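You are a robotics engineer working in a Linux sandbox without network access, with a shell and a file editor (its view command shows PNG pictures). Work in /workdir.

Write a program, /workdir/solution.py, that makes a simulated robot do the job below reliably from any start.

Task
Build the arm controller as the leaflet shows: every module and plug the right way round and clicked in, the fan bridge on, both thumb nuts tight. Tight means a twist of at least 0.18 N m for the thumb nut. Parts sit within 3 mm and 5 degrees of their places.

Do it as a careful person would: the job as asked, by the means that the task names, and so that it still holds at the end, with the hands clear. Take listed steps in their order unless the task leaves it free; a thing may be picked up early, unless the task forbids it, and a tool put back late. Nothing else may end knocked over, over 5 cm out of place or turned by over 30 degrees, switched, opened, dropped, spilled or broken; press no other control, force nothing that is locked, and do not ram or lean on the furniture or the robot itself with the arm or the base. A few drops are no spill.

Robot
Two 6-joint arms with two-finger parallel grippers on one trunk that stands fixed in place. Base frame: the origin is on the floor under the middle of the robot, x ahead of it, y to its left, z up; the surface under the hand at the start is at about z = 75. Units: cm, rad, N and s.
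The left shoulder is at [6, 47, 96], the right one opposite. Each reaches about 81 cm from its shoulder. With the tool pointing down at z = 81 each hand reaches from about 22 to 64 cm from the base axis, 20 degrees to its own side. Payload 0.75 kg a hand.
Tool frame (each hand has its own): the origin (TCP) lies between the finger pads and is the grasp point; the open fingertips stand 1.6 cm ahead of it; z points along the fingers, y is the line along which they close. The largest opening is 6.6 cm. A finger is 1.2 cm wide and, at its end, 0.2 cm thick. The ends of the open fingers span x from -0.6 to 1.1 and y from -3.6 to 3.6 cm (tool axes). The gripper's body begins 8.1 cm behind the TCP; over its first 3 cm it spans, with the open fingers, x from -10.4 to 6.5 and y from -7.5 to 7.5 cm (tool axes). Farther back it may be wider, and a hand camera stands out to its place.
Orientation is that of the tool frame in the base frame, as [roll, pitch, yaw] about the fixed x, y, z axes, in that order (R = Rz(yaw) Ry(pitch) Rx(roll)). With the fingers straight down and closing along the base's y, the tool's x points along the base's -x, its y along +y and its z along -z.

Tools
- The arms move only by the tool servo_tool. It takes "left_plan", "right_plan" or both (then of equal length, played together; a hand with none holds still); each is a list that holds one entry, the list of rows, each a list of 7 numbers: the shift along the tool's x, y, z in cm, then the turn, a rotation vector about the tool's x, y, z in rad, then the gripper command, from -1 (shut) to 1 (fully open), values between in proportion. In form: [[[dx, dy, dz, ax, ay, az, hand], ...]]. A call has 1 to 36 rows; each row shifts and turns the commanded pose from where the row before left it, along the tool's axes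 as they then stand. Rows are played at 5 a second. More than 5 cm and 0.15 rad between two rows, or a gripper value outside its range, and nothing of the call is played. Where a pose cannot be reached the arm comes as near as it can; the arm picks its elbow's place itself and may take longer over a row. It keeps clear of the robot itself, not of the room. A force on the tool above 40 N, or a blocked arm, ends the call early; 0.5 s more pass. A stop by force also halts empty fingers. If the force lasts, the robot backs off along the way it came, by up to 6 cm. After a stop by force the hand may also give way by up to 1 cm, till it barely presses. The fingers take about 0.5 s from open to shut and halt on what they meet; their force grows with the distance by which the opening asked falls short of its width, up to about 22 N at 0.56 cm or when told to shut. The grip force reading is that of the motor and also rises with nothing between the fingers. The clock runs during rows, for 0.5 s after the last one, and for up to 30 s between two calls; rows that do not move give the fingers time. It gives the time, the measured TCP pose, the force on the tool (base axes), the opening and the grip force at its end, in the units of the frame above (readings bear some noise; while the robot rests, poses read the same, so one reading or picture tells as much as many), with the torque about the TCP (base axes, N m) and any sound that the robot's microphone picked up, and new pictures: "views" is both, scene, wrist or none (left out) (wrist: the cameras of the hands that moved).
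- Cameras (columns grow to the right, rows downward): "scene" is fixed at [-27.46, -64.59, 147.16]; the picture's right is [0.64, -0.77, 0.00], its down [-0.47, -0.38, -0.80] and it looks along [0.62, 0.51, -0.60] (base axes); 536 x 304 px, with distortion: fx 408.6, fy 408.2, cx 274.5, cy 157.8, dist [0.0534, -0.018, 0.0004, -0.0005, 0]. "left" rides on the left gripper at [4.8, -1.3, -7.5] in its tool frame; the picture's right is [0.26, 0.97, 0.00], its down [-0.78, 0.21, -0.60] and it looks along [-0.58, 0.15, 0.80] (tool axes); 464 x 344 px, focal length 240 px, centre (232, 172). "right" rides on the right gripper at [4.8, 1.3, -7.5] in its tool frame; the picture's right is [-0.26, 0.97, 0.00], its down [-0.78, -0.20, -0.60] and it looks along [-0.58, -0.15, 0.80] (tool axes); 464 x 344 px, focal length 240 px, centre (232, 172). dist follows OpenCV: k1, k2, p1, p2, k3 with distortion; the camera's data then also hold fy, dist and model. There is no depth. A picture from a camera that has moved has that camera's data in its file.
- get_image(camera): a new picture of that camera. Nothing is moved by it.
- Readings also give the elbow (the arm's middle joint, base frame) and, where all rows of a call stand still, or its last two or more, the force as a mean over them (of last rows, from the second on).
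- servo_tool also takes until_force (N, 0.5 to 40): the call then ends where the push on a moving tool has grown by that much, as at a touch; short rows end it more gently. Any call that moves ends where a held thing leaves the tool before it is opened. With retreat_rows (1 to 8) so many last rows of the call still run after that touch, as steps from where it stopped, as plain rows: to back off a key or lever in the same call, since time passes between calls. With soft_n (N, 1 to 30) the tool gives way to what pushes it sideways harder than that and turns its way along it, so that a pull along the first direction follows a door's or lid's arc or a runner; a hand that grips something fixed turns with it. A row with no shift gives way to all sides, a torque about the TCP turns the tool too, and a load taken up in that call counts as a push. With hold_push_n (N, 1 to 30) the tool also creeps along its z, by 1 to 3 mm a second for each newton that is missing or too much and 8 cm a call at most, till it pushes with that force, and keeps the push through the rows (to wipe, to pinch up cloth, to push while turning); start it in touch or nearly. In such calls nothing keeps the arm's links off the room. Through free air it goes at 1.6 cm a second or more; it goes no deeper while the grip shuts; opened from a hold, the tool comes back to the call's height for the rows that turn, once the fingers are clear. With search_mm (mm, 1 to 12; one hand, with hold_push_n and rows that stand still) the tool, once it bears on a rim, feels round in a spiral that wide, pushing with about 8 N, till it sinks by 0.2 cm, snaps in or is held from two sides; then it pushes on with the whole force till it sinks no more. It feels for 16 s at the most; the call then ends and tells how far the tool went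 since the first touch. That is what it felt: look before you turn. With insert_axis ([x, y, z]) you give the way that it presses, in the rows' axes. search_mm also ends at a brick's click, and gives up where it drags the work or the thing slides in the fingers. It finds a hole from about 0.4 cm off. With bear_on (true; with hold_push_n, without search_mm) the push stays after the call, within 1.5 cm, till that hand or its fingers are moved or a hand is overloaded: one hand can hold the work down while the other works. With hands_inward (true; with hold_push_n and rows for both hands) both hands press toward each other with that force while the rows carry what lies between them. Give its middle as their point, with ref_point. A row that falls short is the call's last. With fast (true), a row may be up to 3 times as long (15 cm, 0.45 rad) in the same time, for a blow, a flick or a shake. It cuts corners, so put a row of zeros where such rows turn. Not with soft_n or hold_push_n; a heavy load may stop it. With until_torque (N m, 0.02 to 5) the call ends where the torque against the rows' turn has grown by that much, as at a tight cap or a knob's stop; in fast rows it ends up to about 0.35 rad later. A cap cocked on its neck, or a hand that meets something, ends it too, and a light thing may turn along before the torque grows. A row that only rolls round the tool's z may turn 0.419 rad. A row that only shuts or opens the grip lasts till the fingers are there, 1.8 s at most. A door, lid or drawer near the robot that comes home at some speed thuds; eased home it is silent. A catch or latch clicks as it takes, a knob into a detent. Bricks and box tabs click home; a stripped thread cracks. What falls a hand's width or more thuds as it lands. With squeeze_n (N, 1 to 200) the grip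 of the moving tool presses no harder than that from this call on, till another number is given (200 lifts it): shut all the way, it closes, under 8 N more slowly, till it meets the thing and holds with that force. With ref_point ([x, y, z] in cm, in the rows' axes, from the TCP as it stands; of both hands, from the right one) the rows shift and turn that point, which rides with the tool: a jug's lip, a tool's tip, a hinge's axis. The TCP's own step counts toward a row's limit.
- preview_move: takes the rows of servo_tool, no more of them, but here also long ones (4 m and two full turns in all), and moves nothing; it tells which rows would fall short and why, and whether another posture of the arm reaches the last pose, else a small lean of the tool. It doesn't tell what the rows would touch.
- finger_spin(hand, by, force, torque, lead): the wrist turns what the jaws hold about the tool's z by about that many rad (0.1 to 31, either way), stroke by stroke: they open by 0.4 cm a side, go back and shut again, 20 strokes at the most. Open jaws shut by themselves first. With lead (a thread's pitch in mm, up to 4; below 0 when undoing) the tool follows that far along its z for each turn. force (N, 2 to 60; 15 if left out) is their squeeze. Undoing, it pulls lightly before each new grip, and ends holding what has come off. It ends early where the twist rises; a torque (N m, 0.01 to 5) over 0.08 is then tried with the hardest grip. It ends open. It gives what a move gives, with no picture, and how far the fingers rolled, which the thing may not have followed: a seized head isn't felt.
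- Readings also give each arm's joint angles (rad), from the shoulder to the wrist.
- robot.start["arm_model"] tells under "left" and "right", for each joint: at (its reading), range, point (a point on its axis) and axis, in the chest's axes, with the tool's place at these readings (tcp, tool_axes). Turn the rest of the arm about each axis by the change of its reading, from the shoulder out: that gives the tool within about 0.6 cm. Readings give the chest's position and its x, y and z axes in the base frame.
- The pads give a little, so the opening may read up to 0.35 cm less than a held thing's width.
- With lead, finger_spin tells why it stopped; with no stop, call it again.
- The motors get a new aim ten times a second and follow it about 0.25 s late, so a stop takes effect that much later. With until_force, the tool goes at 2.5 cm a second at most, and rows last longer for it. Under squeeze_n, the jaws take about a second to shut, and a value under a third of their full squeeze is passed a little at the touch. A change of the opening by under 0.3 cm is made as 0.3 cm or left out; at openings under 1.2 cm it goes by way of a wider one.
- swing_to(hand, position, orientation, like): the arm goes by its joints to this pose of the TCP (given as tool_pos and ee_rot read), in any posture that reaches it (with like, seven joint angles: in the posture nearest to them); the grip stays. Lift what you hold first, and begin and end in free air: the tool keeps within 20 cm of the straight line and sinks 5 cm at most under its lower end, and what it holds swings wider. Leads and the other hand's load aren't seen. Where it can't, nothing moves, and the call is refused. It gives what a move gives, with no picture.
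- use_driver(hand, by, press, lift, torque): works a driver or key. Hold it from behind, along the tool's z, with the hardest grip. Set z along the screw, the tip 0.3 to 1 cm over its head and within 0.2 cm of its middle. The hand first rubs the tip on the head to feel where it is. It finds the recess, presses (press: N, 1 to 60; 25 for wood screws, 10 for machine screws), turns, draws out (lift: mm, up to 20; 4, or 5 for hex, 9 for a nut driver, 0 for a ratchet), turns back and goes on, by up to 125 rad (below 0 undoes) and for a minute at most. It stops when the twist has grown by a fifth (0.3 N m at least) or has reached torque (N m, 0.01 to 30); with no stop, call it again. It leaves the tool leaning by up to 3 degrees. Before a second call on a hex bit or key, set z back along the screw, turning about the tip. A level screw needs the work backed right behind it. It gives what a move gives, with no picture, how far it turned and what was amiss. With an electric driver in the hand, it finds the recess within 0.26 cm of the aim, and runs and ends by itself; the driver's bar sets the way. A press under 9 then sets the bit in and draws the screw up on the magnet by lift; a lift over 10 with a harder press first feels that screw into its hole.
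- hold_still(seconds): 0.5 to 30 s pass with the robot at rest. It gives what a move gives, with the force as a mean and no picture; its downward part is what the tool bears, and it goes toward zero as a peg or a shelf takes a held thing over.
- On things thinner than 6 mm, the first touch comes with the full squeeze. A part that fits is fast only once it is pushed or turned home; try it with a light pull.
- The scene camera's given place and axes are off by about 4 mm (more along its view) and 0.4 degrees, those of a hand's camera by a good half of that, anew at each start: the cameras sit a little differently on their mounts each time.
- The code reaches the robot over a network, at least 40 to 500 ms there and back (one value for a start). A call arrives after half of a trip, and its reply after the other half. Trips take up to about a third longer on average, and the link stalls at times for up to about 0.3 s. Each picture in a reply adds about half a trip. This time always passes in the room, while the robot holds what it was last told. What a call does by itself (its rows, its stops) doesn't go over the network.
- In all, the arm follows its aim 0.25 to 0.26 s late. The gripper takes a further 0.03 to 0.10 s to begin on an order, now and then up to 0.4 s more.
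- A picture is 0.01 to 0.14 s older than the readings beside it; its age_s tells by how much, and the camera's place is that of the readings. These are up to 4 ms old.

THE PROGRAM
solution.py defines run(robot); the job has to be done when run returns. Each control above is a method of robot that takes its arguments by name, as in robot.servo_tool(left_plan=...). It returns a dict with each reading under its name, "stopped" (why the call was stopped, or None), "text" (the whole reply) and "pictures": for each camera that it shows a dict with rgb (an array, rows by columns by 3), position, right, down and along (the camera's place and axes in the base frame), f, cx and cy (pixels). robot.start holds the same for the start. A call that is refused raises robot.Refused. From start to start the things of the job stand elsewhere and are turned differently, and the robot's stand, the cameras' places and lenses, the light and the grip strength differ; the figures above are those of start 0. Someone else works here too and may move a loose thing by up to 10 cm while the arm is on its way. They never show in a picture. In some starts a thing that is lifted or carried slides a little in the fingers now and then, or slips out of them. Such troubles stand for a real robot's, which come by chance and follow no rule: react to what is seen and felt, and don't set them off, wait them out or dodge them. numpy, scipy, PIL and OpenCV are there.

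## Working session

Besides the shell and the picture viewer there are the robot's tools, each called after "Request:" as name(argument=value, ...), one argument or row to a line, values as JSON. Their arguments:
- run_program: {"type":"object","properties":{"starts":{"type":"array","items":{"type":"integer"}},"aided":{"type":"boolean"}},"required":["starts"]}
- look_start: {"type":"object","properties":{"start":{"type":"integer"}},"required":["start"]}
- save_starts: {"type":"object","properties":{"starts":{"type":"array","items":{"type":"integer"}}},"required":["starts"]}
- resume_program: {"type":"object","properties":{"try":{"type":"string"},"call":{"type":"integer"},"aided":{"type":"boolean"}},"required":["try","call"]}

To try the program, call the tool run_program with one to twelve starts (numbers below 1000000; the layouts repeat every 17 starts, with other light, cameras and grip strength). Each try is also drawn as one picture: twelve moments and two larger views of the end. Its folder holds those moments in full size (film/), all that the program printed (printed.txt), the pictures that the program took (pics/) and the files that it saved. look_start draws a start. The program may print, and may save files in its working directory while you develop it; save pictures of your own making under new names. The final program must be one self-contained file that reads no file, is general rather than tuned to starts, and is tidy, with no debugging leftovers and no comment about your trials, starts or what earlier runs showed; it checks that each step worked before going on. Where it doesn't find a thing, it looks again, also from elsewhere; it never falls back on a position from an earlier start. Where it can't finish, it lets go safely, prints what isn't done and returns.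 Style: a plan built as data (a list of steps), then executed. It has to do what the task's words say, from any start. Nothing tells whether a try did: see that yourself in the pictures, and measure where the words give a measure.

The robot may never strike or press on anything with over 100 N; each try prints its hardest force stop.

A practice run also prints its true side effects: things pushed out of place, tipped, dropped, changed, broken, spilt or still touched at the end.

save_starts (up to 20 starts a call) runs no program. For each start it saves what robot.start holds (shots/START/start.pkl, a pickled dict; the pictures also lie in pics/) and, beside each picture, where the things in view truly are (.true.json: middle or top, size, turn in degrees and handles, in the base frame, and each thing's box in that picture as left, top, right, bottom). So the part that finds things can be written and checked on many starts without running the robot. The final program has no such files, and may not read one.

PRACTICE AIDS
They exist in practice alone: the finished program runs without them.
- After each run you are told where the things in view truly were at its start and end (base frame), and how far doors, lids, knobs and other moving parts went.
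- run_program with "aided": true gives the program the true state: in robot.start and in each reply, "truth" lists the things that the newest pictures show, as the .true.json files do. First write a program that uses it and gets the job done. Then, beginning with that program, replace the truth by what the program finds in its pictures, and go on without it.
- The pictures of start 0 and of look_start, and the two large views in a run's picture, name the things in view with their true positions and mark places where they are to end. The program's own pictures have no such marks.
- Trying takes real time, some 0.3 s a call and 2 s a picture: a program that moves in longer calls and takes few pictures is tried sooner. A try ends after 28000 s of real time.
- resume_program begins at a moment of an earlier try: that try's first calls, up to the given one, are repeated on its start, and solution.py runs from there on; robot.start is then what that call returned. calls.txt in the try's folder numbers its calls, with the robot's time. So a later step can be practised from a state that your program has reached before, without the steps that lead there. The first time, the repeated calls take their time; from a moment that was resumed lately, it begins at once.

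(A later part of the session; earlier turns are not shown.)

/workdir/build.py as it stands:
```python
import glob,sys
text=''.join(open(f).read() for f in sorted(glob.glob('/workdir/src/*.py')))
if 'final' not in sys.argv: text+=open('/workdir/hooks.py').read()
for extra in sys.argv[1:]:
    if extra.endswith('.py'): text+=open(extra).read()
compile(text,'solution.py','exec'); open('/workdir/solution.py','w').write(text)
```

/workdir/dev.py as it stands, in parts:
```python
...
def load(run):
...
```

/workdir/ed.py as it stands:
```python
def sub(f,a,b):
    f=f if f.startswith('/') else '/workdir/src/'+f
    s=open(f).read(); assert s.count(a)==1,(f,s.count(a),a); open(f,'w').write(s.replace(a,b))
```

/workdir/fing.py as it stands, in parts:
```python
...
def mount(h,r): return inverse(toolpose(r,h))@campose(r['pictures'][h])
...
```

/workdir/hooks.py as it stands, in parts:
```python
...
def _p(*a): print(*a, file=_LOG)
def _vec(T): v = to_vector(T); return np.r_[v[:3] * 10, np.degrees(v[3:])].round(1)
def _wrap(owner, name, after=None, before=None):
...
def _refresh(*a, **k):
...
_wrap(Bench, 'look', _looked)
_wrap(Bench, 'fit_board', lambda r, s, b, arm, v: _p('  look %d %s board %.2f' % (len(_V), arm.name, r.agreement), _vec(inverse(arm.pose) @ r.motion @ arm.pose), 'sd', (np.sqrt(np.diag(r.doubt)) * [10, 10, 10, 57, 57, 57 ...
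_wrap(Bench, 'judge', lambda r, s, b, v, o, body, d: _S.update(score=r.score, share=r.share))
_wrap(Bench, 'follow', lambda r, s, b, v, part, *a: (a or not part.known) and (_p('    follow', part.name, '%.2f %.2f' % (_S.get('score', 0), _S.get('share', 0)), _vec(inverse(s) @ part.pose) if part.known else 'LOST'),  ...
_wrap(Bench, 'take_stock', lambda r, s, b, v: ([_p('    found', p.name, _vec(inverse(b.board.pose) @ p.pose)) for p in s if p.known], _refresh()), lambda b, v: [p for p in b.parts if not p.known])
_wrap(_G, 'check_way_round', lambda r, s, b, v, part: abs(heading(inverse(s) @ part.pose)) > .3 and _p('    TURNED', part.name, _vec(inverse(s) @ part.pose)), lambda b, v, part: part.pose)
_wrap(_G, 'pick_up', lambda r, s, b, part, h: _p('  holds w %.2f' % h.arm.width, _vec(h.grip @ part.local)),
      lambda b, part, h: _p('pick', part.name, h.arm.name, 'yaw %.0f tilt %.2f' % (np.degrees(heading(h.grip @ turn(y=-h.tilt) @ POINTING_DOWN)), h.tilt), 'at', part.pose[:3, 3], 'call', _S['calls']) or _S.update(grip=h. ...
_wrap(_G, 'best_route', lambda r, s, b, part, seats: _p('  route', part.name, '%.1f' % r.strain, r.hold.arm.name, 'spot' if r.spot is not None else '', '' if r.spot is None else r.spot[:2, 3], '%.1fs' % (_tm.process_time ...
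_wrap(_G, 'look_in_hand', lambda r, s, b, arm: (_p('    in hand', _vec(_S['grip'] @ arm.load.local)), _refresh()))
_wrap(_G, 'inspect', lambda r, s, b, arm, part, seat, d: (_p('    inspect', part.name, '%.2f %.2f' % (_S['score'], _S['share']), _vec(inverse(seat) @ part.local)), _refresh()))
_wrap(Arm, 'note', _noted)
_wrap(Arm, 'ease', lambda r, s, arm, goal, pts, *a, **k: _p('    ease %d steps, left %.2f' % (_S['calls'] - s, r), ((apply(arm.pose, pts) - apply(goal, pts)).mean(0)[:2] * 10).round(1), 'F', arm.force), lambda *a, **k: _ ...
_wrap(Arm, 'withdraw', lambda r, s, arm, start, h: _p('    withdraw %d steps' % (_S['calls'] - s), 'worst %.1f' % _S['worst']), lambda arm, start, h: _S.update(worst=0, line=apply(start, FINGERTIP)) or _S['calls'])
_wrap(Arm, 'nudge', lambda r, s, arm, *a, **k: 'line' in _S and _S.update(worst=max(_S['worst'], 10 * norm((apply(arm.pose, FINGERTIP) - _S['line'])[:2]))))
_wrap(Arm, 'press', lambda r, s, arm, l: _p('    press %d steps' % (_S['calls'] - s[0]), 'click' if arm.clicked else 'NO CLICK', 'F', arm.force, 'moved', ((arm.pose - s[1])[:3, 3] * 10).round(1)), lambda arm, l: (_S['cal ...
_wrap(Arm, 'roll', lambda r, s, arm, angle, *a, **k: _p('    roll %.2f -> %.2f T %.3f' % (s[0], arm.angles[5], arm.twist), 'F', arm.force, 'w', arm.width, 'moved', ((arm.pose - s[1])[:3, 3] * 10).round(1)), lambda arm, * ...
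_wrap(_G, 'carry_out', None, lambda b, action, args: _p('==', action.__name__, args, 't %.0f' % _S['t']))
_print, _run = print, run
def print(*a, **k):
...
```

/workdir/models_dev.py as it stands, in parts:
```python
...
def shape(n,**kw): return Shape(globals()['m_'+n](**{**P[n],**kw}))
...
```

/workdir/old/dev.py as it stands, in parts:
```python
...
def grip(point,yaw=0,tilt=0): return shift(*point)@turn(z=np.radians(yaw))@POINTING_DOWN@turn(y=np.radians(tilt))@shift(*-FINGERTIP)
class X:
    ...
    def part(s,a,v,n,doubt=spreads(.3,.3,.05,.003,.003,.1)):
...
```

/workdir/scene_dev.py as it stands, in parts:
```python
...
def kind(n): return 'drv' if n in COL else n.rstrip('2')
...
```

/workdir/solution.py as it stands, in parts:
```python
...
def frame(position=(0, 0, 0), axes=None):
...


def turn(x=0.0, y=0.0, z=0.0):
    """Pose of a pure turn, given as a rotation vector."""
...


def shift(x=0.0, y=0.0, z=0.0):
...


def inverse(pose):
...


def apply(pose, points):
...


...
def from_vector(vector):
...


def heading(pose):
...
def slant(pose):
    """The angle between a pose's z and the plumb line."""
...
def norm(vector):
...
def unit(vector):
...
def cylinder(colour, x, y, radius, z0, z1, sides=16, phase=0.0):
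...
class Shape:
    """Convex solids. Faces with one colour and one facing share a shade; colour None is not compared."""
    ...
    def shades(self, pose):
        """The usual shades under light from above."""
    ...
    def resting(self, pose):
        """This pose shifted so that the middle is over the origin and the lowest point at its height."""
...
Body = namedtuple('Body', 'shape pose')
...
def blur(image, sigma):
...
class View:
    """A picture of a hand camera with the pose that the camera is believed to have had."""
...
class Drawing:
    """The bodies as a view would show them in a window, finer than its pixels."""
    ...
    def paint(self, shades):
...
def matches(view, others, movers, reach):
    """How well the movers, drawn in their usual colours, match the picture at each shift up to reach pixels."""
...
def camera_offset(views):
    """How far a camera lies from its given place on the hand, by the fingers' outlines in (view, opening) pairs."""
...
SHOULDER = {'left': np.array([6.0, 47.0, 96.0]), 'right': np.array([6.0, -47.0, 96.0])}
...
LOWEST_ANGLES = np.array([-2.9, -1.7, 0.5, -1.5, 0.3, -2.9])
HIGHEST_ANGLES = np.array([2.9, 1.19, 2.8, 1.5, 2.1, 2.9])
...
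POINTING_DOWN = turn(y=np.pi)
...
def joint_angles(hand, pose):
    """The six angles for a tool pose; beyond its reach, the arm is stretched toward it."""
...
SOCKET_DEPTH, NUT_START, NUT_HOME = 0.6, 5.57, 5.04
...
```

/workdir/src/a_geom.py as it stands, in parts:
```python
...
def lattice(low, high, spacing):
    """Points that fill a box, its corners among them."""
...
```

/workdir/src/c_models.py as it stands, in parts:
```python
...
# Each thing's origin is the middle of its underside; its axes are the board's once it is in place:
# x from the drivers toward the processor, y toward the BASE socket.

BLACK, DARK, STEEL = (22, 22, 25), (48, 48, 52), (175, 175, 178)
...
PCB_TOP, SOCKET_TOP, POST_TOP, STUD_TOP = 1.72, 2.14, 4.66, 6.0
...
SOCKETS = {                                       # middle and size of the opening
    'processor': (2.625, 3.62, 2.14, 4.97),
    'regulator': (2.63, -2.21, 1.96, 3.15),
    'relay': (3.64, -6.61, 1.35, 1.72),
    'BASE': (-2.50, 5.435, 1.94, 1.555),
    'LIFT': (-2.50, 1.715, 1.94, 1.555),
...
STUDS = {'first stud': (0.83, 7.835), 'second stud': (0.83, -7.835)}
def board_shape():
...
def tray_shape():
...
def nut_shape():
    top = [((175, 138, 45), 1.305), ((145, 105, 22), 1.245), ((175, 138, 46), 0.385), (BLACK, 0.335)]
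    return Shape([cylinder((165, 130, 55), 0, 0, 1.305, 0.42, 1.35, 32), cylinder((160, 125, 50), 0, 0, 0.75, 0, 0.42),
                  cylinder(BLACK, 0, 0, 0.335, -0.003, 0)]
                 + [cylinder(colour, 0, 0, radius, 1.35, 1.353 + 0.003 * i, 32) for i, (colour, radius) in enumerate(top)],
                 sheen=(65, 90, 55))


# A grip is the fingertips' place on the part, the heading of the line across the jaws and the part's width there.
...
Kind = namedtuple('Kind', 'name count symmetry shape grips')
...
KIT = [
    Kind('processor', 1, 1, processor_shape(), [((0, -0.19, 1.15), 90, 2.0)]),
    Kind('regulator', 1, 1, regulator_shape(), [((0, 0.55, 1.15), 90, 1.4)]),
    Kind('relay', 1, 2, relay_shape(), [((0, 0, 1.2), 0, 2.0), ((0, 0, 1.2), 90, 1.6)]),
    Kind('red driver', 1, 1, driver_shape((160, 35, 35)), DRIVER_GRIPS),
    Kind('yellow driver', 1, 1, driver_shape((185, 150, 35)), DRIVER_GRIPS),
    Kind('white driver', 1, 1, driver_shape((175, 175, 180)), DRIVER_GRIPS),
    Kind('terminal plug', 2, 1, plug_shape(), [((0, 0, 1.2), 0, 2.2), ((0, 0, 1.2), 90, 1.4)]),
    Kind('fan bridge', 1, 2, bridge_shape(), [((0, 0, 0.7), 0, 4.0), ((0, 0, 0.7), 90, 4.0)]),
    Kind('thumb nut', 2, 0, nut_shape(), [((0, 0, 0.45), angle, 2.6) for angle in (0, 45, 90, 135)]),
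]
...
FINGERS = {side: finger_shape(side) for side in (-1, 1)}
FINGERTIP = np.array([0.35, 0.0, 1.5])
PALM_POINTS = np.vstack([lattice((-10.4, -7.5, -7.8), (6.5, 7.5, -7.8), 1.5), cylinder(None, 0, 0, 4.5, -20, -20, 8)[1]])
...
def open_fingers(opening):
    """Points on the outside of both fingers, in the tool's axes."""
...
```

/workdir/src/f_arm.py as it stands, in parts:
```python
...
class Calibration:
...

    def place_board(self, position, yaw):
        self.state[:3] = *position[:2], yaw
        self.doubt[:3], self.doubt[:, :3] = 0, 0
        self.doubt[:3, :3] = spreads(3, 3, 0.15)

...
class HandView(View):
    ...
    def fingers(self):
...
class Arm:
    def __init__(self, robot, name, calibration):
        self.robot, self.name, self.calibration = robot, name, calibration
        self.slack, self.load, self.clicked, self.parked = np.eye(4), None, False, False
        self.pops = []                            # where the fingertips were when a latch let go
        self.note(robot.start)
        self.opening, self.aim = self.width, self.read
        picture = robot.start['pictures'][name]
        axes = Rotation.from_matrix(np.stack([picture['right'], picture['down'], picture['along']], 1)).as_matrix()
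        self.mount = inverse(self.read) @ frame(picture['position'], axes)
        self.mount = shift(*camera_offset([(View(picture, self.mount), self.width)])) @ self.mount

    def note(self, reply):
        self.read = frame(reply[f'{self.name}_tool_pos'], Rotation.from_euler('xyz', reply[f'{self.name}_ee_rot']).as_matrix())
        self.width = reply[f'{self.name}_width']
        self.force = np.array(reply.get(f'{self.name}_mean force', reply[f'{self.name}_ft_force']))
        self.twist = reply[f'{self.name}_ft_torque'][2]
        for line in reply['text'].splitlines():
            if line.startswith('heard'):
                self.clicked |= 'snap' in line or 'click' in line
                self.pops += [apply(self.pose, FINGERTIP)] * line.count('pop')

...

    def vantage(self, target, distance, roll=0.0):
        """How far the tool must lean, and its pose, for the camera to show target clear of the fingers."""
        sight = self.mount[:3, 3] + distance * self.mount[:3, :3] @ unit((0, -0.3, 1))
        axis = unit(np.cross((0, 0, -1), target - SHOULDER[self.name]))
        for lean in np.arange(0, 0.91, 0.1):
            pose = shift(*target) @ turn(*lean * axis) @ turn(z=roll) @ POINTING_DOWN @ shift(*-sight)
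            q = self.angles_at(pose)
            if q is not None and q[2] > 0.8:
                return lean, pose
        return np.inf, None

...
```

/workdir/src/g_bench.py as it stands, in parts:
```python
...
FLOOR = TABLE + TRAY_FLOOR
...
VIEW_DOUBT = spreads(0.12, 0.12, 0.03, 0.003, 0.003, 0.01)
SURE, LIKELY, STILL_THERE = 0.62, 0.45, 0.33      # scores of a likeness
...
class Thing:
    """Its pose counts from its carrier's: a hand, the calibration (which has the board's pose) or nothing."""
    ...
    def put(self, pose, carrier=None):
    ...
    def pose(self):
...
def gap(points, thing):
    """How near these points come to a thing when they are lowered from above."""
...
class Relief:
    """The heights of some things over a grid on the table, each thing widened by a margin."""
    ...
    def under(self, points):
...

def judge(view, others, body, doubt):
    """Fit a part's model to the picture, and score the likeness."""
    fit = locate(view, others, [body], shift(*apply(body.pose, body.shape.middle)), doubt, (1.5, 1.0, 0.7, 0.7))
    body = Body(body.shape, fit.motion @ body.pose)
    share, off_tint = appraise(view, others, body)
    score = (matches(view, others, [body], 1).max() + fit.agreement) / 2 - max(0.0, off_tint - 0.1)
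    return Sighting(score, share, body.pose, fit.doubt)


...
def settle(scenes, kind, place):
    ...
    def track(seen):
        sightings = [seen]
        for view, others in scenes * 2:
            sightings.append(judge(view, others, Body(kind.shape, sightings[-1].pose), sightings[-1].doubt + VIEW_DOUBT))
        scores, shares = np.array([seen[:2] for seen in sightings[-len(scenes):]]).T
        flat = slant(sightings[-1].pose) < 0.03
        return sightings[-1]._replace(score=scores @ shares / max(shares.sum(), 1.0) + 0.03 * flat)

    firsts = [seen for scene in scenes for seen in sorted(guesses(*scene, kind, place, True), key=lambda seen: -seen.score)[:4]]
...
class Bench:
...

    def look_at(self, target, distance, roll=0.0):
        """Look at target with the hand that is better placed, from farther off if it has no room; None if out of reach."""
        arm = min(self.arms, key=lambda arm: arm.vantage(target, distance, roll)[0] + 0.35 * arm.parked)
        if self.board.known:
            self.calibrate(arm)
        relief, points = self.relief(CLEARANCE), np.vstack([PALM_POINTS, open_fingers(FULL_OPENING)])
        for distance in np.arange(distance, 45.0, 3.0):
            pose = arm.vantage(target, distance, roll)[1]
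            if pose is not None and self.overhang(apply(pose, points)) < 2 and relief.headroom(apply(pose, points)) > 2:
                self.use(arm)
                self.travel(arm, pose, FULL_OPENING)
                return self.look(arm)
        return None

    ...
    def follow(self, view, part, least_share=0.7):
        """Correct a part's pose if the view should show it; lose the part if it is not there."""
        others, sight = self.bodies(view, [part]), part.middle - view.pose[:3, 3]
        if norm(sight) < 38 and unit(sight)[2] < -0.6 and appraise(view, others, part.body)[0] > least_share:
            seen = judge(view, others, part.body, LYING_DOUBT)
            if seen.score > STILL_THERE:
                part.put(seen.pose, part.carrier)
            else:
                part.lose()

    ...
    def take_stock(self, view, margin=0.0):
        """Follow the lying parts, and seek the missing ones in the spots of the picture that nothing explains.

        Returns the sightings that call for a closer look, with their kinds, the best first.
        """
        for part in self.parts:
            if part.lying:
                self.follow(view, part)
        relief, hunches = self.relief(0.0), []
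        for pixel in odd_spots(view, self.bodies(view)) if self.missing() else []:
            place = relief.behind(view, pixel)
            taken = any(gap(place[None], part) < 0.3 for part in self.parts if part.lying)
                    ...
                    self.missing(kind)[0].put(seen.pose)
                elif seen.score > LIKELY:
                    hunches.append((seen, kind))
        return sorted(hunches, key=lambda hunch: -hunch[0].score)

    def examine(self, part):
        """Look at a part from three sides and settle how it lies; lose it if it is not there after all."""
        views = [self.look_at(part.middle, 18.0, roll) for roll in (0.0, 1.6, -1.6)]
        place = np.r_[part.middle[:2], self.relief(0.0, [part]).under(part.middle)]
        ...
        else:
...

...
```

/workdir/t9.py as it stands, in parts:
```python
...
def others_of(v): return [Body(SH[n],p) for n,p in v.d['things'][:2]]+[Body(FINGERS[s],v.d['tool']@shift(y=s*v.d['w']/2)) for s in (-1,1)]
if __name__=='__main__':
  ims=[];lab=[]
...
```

View /workdir/v/a.png

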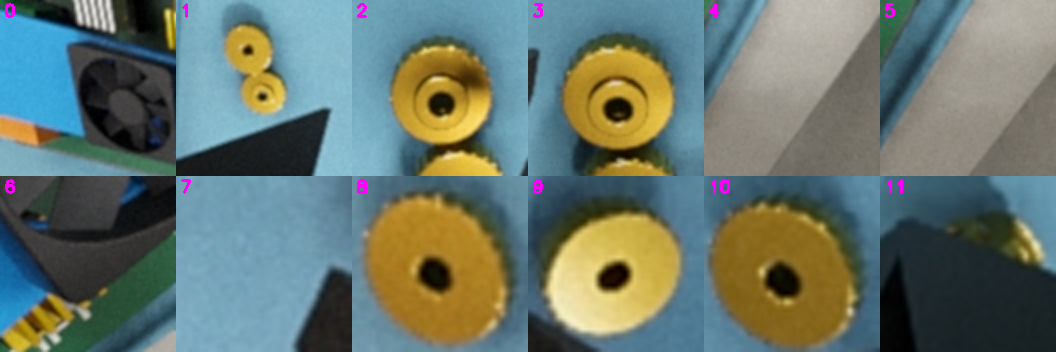

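```bash
cd /workdir && export OMP_NUM_THREADS=1 && python3 - <<'E'
from ed import sub
C='c_models.py'
sub(C,'''    top = [((175, 138, 45), 1.305), ((145, 105, 22), 1.245), ((175, 138, 46), 0.385), (BLACK, 0.335)]
    return Shape([cylinder((165, 130, 55), 0, 0, 1.305, 0.42, 1.35, 32), cylinder((160, 125, 50), 0, 0, 0.75, 0, 0.42),
                  cylinder(BLACK, 0, 0, 0.335, -0.003, 0)]
                 + [cylinder(colour, 0, 0, radius, 1.35, 1.353 + 0.003 * i, 32) for i, (colour, radius) in enumerate(top)],
                 sheen=(65, 90, 55))
''','''    top = [((175, 138, 45), 1.305), ((145, 105, 22), 1.245), ((175, 138, 46), 0.385), (BLACK, 0.335)]
    underside = [((110, 80, 20), 0.75), ((165, 130, 40), 0.69), (BLACK, 0.335)]
    return Shape([cylinder((165, 130, 45), 0, 0, 1.305, 0.42, 1.35, 32), cylinder((160, 125, 30), 0, 0, 0.75, 0.01, 0.42)]
                 + [cylinder(colour, 0, 0, radius, 1.35, 1.353 + 0.003 * i, 32) for i, (colour, radius) in enumerate(top)]
                 + [cylinder(colour, 0, 0, radius, 0.006 - 0.003 * i, 0.01) for i, (colour, radius) in enumerate(underside)],
                 sheen=(65, 90, 55))
''')
G='g_bench.py'
sub(G,'def judge(view, others, body, doubt):','def judge(view, others, body, doubt, halo=3):')
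sub(G,'matches(view, others, [body], 1).max()','matches(view, others, [body], 1, halo).max()')
sub(G,'''            sightings.append(judge(view, others, Body(kind.shape, sightings[-1].pose), sightings[-1].doubt + VIEW_DOUBT))
        scores, shares = np.array([seen[:2] for seen in sightings[-len(scenes):]]).T
        flat = slant(sightings[-1].pose) < 0.03
        return sightings[-1]._replace(score=scores @ shares / max(shares.sum(), 1.0) + 0.03 * flat)
''','''            seen = judge(view, others, Body(kind.shape, seen.pose), seen.doubt + VIEW_DOUBT, halo=10)
            sightings = sightings[1 - len(scenes):] + [seen] if len(scenes) > 1 else [seen]
        scores, shares = np.array([seen[:2] for seen in sightings]).T
        scatter = np.ptp([apply(seen.pose, kind.shape.middle) for seen in sightings], axis=0).max()
        flat = slant(seen.pose) < 0.03
        return seen._replace(score=scores @ shares / max(shares.sum(), 1.0) - 0.3 * scatter + 0.02 * flat)
''')
sub(G,'''        sightings = [seen]
        for view''','''        sightings = []
        for view''')
sub(G,'''            sightings = sightings[1 - len(scenes):] + [seen] if len(scenes) > 1 else [seen]
''','''            sightings = (sightings + [seen])[-len(scenes):]
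''')
sub(G,'''        if seen.score > LIKELY:
            part.put(seen.pose)
            part.doubtful''','''        if seen.score > STILL_THERE:
            part.put(seen.pose)
            part.doubtful''')
sub(G,'self.look_at(part.middle, 18.0, roll) for roll','self.look_at(part.middle, 18.0, roll, slope=0.0) for roll')
sub(G,'def look_at(self, target, distance, roll=0.0):','def look_at(self, target, distance, roll=0.0, slope=-0.3):')
sub(G,'arm.vantage(target, distance, roll)[0]','arm.vantage(target, distance, roll, slope)[0]')
sub(G,'''            pose = arm.vantage(target, distance, roll)[1]
            if pose is not None and self.overhang''','''            pose = arm.vantage(target, distance, roll, slope)[1]
            if pose is not None and self.overhang''')
F='f_arm.py'
sub(F,'''    def vantage(self, target, distance, roll=0.0):
        """How far the tool must lean, and its pose, for the camera to show target clear of the fingers."""
        sight = self.mount[:3, 3] + distance * self.mount[:3, :3] @ unit((0, -0.3, 1))''','''    def vantage(self, target, distance, roll, slope=-0.3):
        """How far the tool must lean, and its pose, for the camera to show target at this slope below its axis."""
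        sight = self.mount[:3, 3] + distance * self.mount[:3, :3] @ unit((0, slope, 1))''')
H='/workdir/hooks.py'
sub(H,"lambda r, s, b, arm, v: _p('  look %d %s board %.2f' % (len(_V), arm.name, r.agreement), _vec(inverse(arm.pose) @ r.motion @ arm.pose)","lambda r, s, b, v: _p('  look %d %s board %.2f' % (len(_V), v.arm.name, r.agreement), _vec(inverse(v.arm.pose) @ r.motion @ v.arm.pose)")
sub(H,"_wrap(Bench, 'judge', lambda r, s, b, v, o, body, d: _S.update","_wrap(_G, 'judge', lambda r, s, *a, **k: _S.update")
sub(H,"lambda r, s, b, v: ([_p('    found', p.name, _vec(inverse(b.board.pose) @ p.pose)) for p in s if p.known], _refresh()), lambda b, v: [p","lambda r, s, b, v, *a: ([_p('    found', p.name, _vec(inverse(b.board.pose) @ p.pose)) for p in s if p.known], r and _p('    hunches', [(k.name, round(x.score, 2), apply(x.pose, k.shape.middle).round(1).tolist()) for x, k in r]), _refresh()), lambda b, v, *a: [p")
sub(H,"""_wrap(_G, 'pick_up', lambda r, s, b, part, h: _p('  holds w %.2f' % h.arm.width, _vec(h.grip @ part.local)),
      lambda b, part, h: _p('pick', part.name, h.arm.name, 'yaw %.0f tilt %.2f' % (np.degrees(heading(h.grip @ turn(y=-h.tilt) @ POINTING_DOWN)), h.tilt), 'at',""","""_wrap(_G, 'take_hold', lambda r, s, b, part, h: _p('  holds w %.2f' % h.arm.width, _vec(h.grip @ part.local)) if r else _p('  LIES OTHERWISE'),
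      lambda b, part, h: _p('pick', part.name, h.arm.name, 'across', h.grip[:3, 1].round(1), 'tilt %.2f' % -np.arcsin((part.pose @ h.grip)[2, 0] * -1), 'at',""")
sub(H,"_wrap(_G, 'best_route', lambda r, s, b, part, seats: _p('  route', part.name, '%.1f' % r.strain, r.hold.arm.name, 'spot' if r.spot is not None else '', '' if r.spot is None else r.spot[:2, 3],","_wrap(Planner, 'best_route', lambda r, s, pl, seats: _p('  route', pl.part.name, '%.1f' % r.strain, r.hold and r.hold.arm.name, '' if r.spot is None else 'spot %s up %s' % (r.spot[:2, 3], r.spot[2, :3]),")
sub(H,"_wrap(Arm, 'note', _noted)","""_wrap(Arm, 'note', _noted)
_wrap(_G, 'settle', lambda r, s, sc, kind, place: _p('    settle', kind.name, len(sc), '%.2f' % r.score, r.pose is not None and (apply(r.pose, kind.shape.middle), r.pose[2, :3])))
_wrap(Bench, 'examine', _refresh)
_wrap(_G, 'locate', lambda r, s, v, o, m, origin, d, *a: any(d is x for x in GRASP_DOUBTS) and _S.setdefault('fits', []).append('%.2f %s' % (r.agreement, _vec(inverse(origin) @ r.motion @ origin)[[0, 2, 4]])))
_wrap(Arm, 'wring', lambda r, s, *a: _p('    wring %.3f' % r))
_wrap(Bench, 'travel', lambda r, s, b, arm, *a: arm.load and _p('    carried %d rows, top %.1f' % (_S['rows'], _S['top']), 'off', ((arm.pose - a[0])[:3, 3] * 10).round(0)))
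_wrap(Arm, 'move', None, lambda arm, *g, **k: _S.update(rows=len(g), top=max(p[2, 3] for p in g) - FLOOR))""")
sub(H,"_p('    in hand', _vec(_S['grip'] @ arm.load.local))","_p('    in hand', _vec(_S['grip'] @ arm.load.local), '|', *_S.pop('fits'))")
E
cat > fake.py <<'E'
# a stand-in robot with a crude world, drawn by the program's own renderer: catches slips of the pen
import pickle,sys,numpy as np
REL={'fan bridge':[(10.5,0)],'processor':[(8.8,18)],'regulator':[(9.8,-14)],'relay':[(9.8,-21)],'red driver':[(2.3,13.5)],'yellow driver':[(2.3,20.5)],'white driver':[(-4.2,13.5)],'terminal plug':[(-4.7,-13.5),(-4.7,-20.5)],'thumb nut':[(2.5,-13.5),(2.5,-20.5)]}
def make(G,centre,tumble={},slips=(),seed=0):
    globals().update({k:v for k,v in G.items() if not k.startswith('__') and k not in ('print',)})
    return Fake(centre,tumble,slips,seed)
class Fake:
    class Refused(Exception): pass
    def __init__(s,centre,tumble,slips,seed):
        st=pickle.load(open('/workdir/shots/0/start.pkl','rb')); s.rng=np.random.default_rng(seed); s.slips=set(slips); s.lifts=0; s.t=0; s.hits={}
        s.T={h:frame(st[h+'_tool_pos'],Rotation.from_euler('xyz',st[h+'_ee_rot']).as_matrix()) for h in SHOULDER}
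        s.w={h:6.6 for h in SHOULDER}; s.F={h:0. for h in SHOULDER}; s.twist=0; s.held={h:None for h in SHOULDER}; s.mount={}
        for h in SHOULDER:
            p=st['pictures'][h]; M=inverse(s.T[h])@frame(p['position'],Rotation.from_matrix(np.stack([p['right'],p['down'],p['along']],1)).as_matrix())
            s.mount[h]=shift(*camera_offset([(View(p,M),6.6)]))@M
        s.B=shift(*centre,FLOOR); s.board,s.tray=(Thing(Kind(n,1,1,sh,[])) for n,sh in (('board',board_shape()),('tray',tray_shape())))
        s.board.put(s.B); s.tray.put(s.B@shift(2.8,0,-.4)); s.parts=[]
        for k in KIT:
            for xy in REL[k.name]:
                p=Thing(k); p.put(s.B@shift(*xy)); p.turns=0; p.home=False; s.parts.append(p)
        s.start=dict(st,text='',stopped=None)
    def drop(s,p,face=None):
        P=p.pose
        if face is None: 
            i=np.argmax(np.abs(P[2,:3])); a=P[:3,i]*np.sign(P[2,i])
            if not p.kind.symmetry and i<2: a=unit(np.array([0,0,1.])-P[:3,2]*P[2,2])
            R=turn(*np.cross(a,(0,0,1))*(np.arccos(np.clip(a[2],-1,1))/max(norm(np.cross(a,(0,0,1))),1e-9)))@frame(axes=P[:3,:3])
        else: R=turn(z=s.rng.uniform(0,7))@face
        m=p.middle; R=shift(*m[:2],0)@p.shape.resting(R); z=s.ground(p,R); p.put(shift(z=z)@R)
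    def ground(s,p,P):
        l=apply(inverse(s.B),P[:3,3])
        if slant(P)<.1:
            if any(norm(l[:2]-x[:2])<.15 for x in SOCKETS.values()): return FLOOR+PCB_TOP
            if p.name=='fan bridge' and norm(l[:2]-(.83,0))<.15: return FLOOR+POST_TOP
            if p.name=='thumb nut' and any(norm(l[:2]-x)<.15 for x in STUDS.values()): return FLOOR+max(NUT_START-p.turns*.0136,NUT_HOME)
        return float(Relief([t for t in [s.tray,s.board]+s.parts if t is not p],0).under(apply(P,lattice(p.shape.low*.6,p.shape.high*.6,.5))).max())
    def reply(s,text='',stopped=None):
        r=dict(text=text,stopped=stopped,time_s=s.t)
        for h in SHOULDER:
            r.update({h+'_tool_pos':s.T[h][:3,3].copy(),h+'_ee_rot':Rotation.from_matrix(s.T[h][:3,:3]).as_euler('xyz'),h+'_width':s.w[h],h+'_ft_force':[0,0,s.F[h]],h+'_ft_torque':[0,0,s.twist+s.rng.normal()*.03]})
        return r
    def servo_tool(s,ref_point=(0,0,0),until_torque=None,**k):
        (key,plan),=k.items(); h=key[:-5]; text=''; s.t+=.8
        for row in plan[0]:
            row=np.array(row); s.t+=.2
            if norm(row[:3])>5 or norm(row[3:6])>(.15 if norm(row[3:5]) else .419): raise s.Refused(str(row))
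            old=s.T[h]; s.T[h]=old@shift(*ref_point)@from_vector(row[:6])@shift(*-np.array(ref_point)); want=(row[6]+1)*3.3; p=s.held[h]
            q=joint_angles(h,s.T[h])
            if (q<LOWEST_ANGLES-.15).any() or (q>HIGHEST_ANGLES+.15).any() or q[2]<.2: s.hits['limit %s'%np.flatnonzero((q<LOWEST_ANGLES-.15)|(q>HIGHEST_ANGLES+.15))]=round(s.t)
            if p and want>s.w[h]: s.held[h]=None; s.drop(p); s.w[h]=want; s.F[h]=0; s.twist=0; p=None
            elif not p:
                s.w[h]=want
                if want<.1:
                    tip=apply(s.T[h],FINGERTIP); p=min(s.parts,key=lambda p:gap(tip[None],p))
                    if gap(tip[None],p)<.1 and tip[2]<p.top-.3:
                        y=apply(inverse(s.T[h])@p.pose,p.shape.points)[:,1]; s.held[h]=p; s.w[h]=np.ptp(y) if not(p.upright and p.kind.grips[0][2]<np.ptp(y)-.3 and p.name[:3] in 'pro reg red yel whi') else p.kind.grips[0][2]
                        s.rel=inverse(s.T[h])@p.pose; s.lifts+=1; s.z0=s.T[h][2,3]; s.way=0
                    else: p=None
            if p:
                P=s.T[h]@s.rel; on_stud=p.name=='thumb nut' and abs(P[2,3]-FLOOR-5.3)<.5 and s.ground(p,P)>FLOOR+5
                if on_stud and abs(row[5])>.01:
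                    p.turns+=row[5]; s.twist=min(.33,.04+max(0,p.turns-39)*.8)
                    if until_torque and s.twist>.15: return s.reply(text,'torque')
                depth=s.ground(p,P)-apply(P,p.shape.points)[:,2].min()
                if depth>0:
                    if depth>.3 and norm(row[:2])>.5: s.hits['load '+p.name]=round(s.t)
                    s.F[h]=max(s.F[h]+4,8) if s.T[h][2,3]<old[2,3]-1e-4 else s.F[h]; s.T[h]=shift(z=depth)@s.T[h]
                    if s.F[h]>15 and not p.home and abs(s.ground(p,P)-FLOOR-PCB_TOP)<.01: p.home=True; text='heard: snap'
                elif depth<-.05: s.F[h]=0
                p.put(s.T[h]@s.rel); s.way+=norm(row[:3])
                if s.lifts in s.slips and s.way>3:
                    s.held[h]=None; s.w[h]=0; s.slips.discard(s.lifts)
                    faces=[turn(x=np.pi),turn(y=np.pi/2),turn(y=-np.pi/2)]+[turn(x=np.pi/2)]*(p.name!='processor')
                    s.drop(p,None if p.name=='fan bridge' else faces[s.rng.integers(len(faces))]); print('fake: dropped',p.name,p.middle,p.pose[2,:3]); return s.reply('','left the tool')
            pts=apply(s.T[h],np.vstack([PALM_POINTS,open_fingers(s.w[h])]))
            if pts[:,2].min()<FLOOR+7:
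                for t in [s.tray,s.board]+s.parts:
                    if t is not p and norm((t.middle-s.T[h][:3,3])[:2])<t.shape.radius+14 and gap(pts[pts[:,2]<FLOOR+7],t)==0 and norm((t.middle-s.T[h][:3,3])[:2])>1.5: s.hits['hand '+t.name]=round(s.t)
            over=(np.abs(apply(inverse(s.tray.pose),pts)[:,1])-24.95)[pts[:,2]<101.5]
            if len(over) and over.max()>3.2 and norm((s.T[h]-s.B)[:2,3])<32: s.hits['overhang %.0f'%over.max()]=round(s.t)
        return s.reply(text)
    def get_image(s,camera):
        h=camera; pic=dict(rgb=np.zeros((344,464,3)),f=240.,cx=232.,cy=172.); v=View(pic,s.T[h]@s.mount[h])
        bodies=[t.body for t in [s.tray,s.board]+s.parts]+[Body(FINGERS[d],s.T[h]@shift(y=d*s.w[h]/2)) for d in (-1,1)]
        D=Drawing(v,bodies,(np.zeros(2,int),v.size),2); D.shades[0]=40
        pic['rgb']=np.clip(blur(D.paint(D.shades),.65)+s.rng.normal(size=(344,464,3))*2,0,255).astype(np.uint8)
        return dict(s.reply(),pictures={h:pic})
if __name__=='__main__':
    import os,time; os.makedirs('/tmp/fk'+sys.argv[1],exist_ok=True); os.chdir('/tmp/fk'+sys.argv[1])
    G={}; exec(compile(open('/workdir/solution.py').read(),'solution.py','exec'),G); G['_S']['cap']=1e5
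    r=make(G,eval(sys.argv[2]),slips=eval(sys.argv[3]),seed=int(sys.argv[1])); G['run'](r)
    print('t %.0f'%r.t,r.hits,[(p.name[:4],p.home or round(p.turns,1)) for p in r.parts])
E
python3 build.py && (timeout 560 python3 fake.py 1 "(32.7,20)" "()" & timeout 560 python3 fake.py 2 "(37.7,5)" "(1,)"; wait); tail -n 12 /tmp/fk1/log.txt | cut -c1-200
```

```text
setback: the processor is not to be seen in its place
setback: the processor is not to be seen in its place
setback: the processor is not to be seen in its place
setback: the processor is not to be seen in its place
setback: the processor is not to be seen in its place
setback: the processor is not to be seen in its place
not done: the processor, the regulator, the relay, the BASE driver, the LIFT driver, the GRIP driver, the inner terminal plug, the outer terminal plug, the fan bridge, the first thumb nut, the second thumb nut
cpu 114 looks 57
t 448 {'overhang 11': 2, 'overhang 10': 2} [('proc', 0), ('regu', 0), ('rela', 0), ('red ', 0), ('yell', 0), ('whit', 0), ('term', 0), ('term', 0), ('fan ', 0), ('thum', 0), ('thum', 0)]
fake: dropped processor [45.94 21.69 76.61] [-1.  0.  0.]
setback: the processor slipped out of the fingers
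setback: the processor has not clicked home
setback: the processor is not to be seen in its place
setback: no processor is to be found within reach
setback: no processor is to be found within reach
setback: no processor is to be found within reach
not done: the processor, the regulator, the relay, the BASE driver, the LIFT driver, the GRIP driver, the inner terminal plug, the outer terminal plug, the fan bridge, the first thumb nut, the second thumb nut
cpu 153 looks 60
t 392 {'overhang 4': 152, 'overhang 3': 134} [('proc', True), ('regu', 0), ('rela', 0), ('red ', 0), ('yell', 0), ('whit', 0), ('term', 0), ('term', 0), ('fan ', 0), ('thum', 0), ('thum', 0)]
    carried 4 rows, top 9.8 off [-0.  0.  0.]
  look 54 left board 0.97 [ 0.  0.  0.  0. -0.  0.] sd [0.1 0.1 0.1]
    in hand [-0. -0. -0. -0.  0. -0.] | 0.97 [-0.  0. -0.] 0.97 [ 0. -0. -0.] 0.97 [-0.  0. -0.]
  look 55 left board 0.97 [ 0.  0.  0.  0. -0.  0.] sd [0.  0.1 0.1]
    in hand [ 0. -0. -0. -0. -0. -0.] | 0.97 [-0.  0. -0.] 0.97 [-0.  0. -0.] 0.97 [-0.  0. -0.]
    ease 6 steps, left 0.00 [ 0. -0.] F [0 0 8]
    press 10 steps NO CLICK F [ 0  0 12] moved [-17.   13.8   5.7]
    withdraw 4 steps worst 0.0
  look 56 left board 0.95 [ 0. -0.  0. -0.  0.  0.] sd [0.2 0.2 0.2]
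## setback: the processor is not to be seen in its place
== draw_back () t 443
## not done: the processor, the regulator, the relay, the BASE driver, the LIFT driver, the GRIP driver, the inner terminal plug, the outer terminal plug, the fan bridge, the first thumb nut, the seco
```

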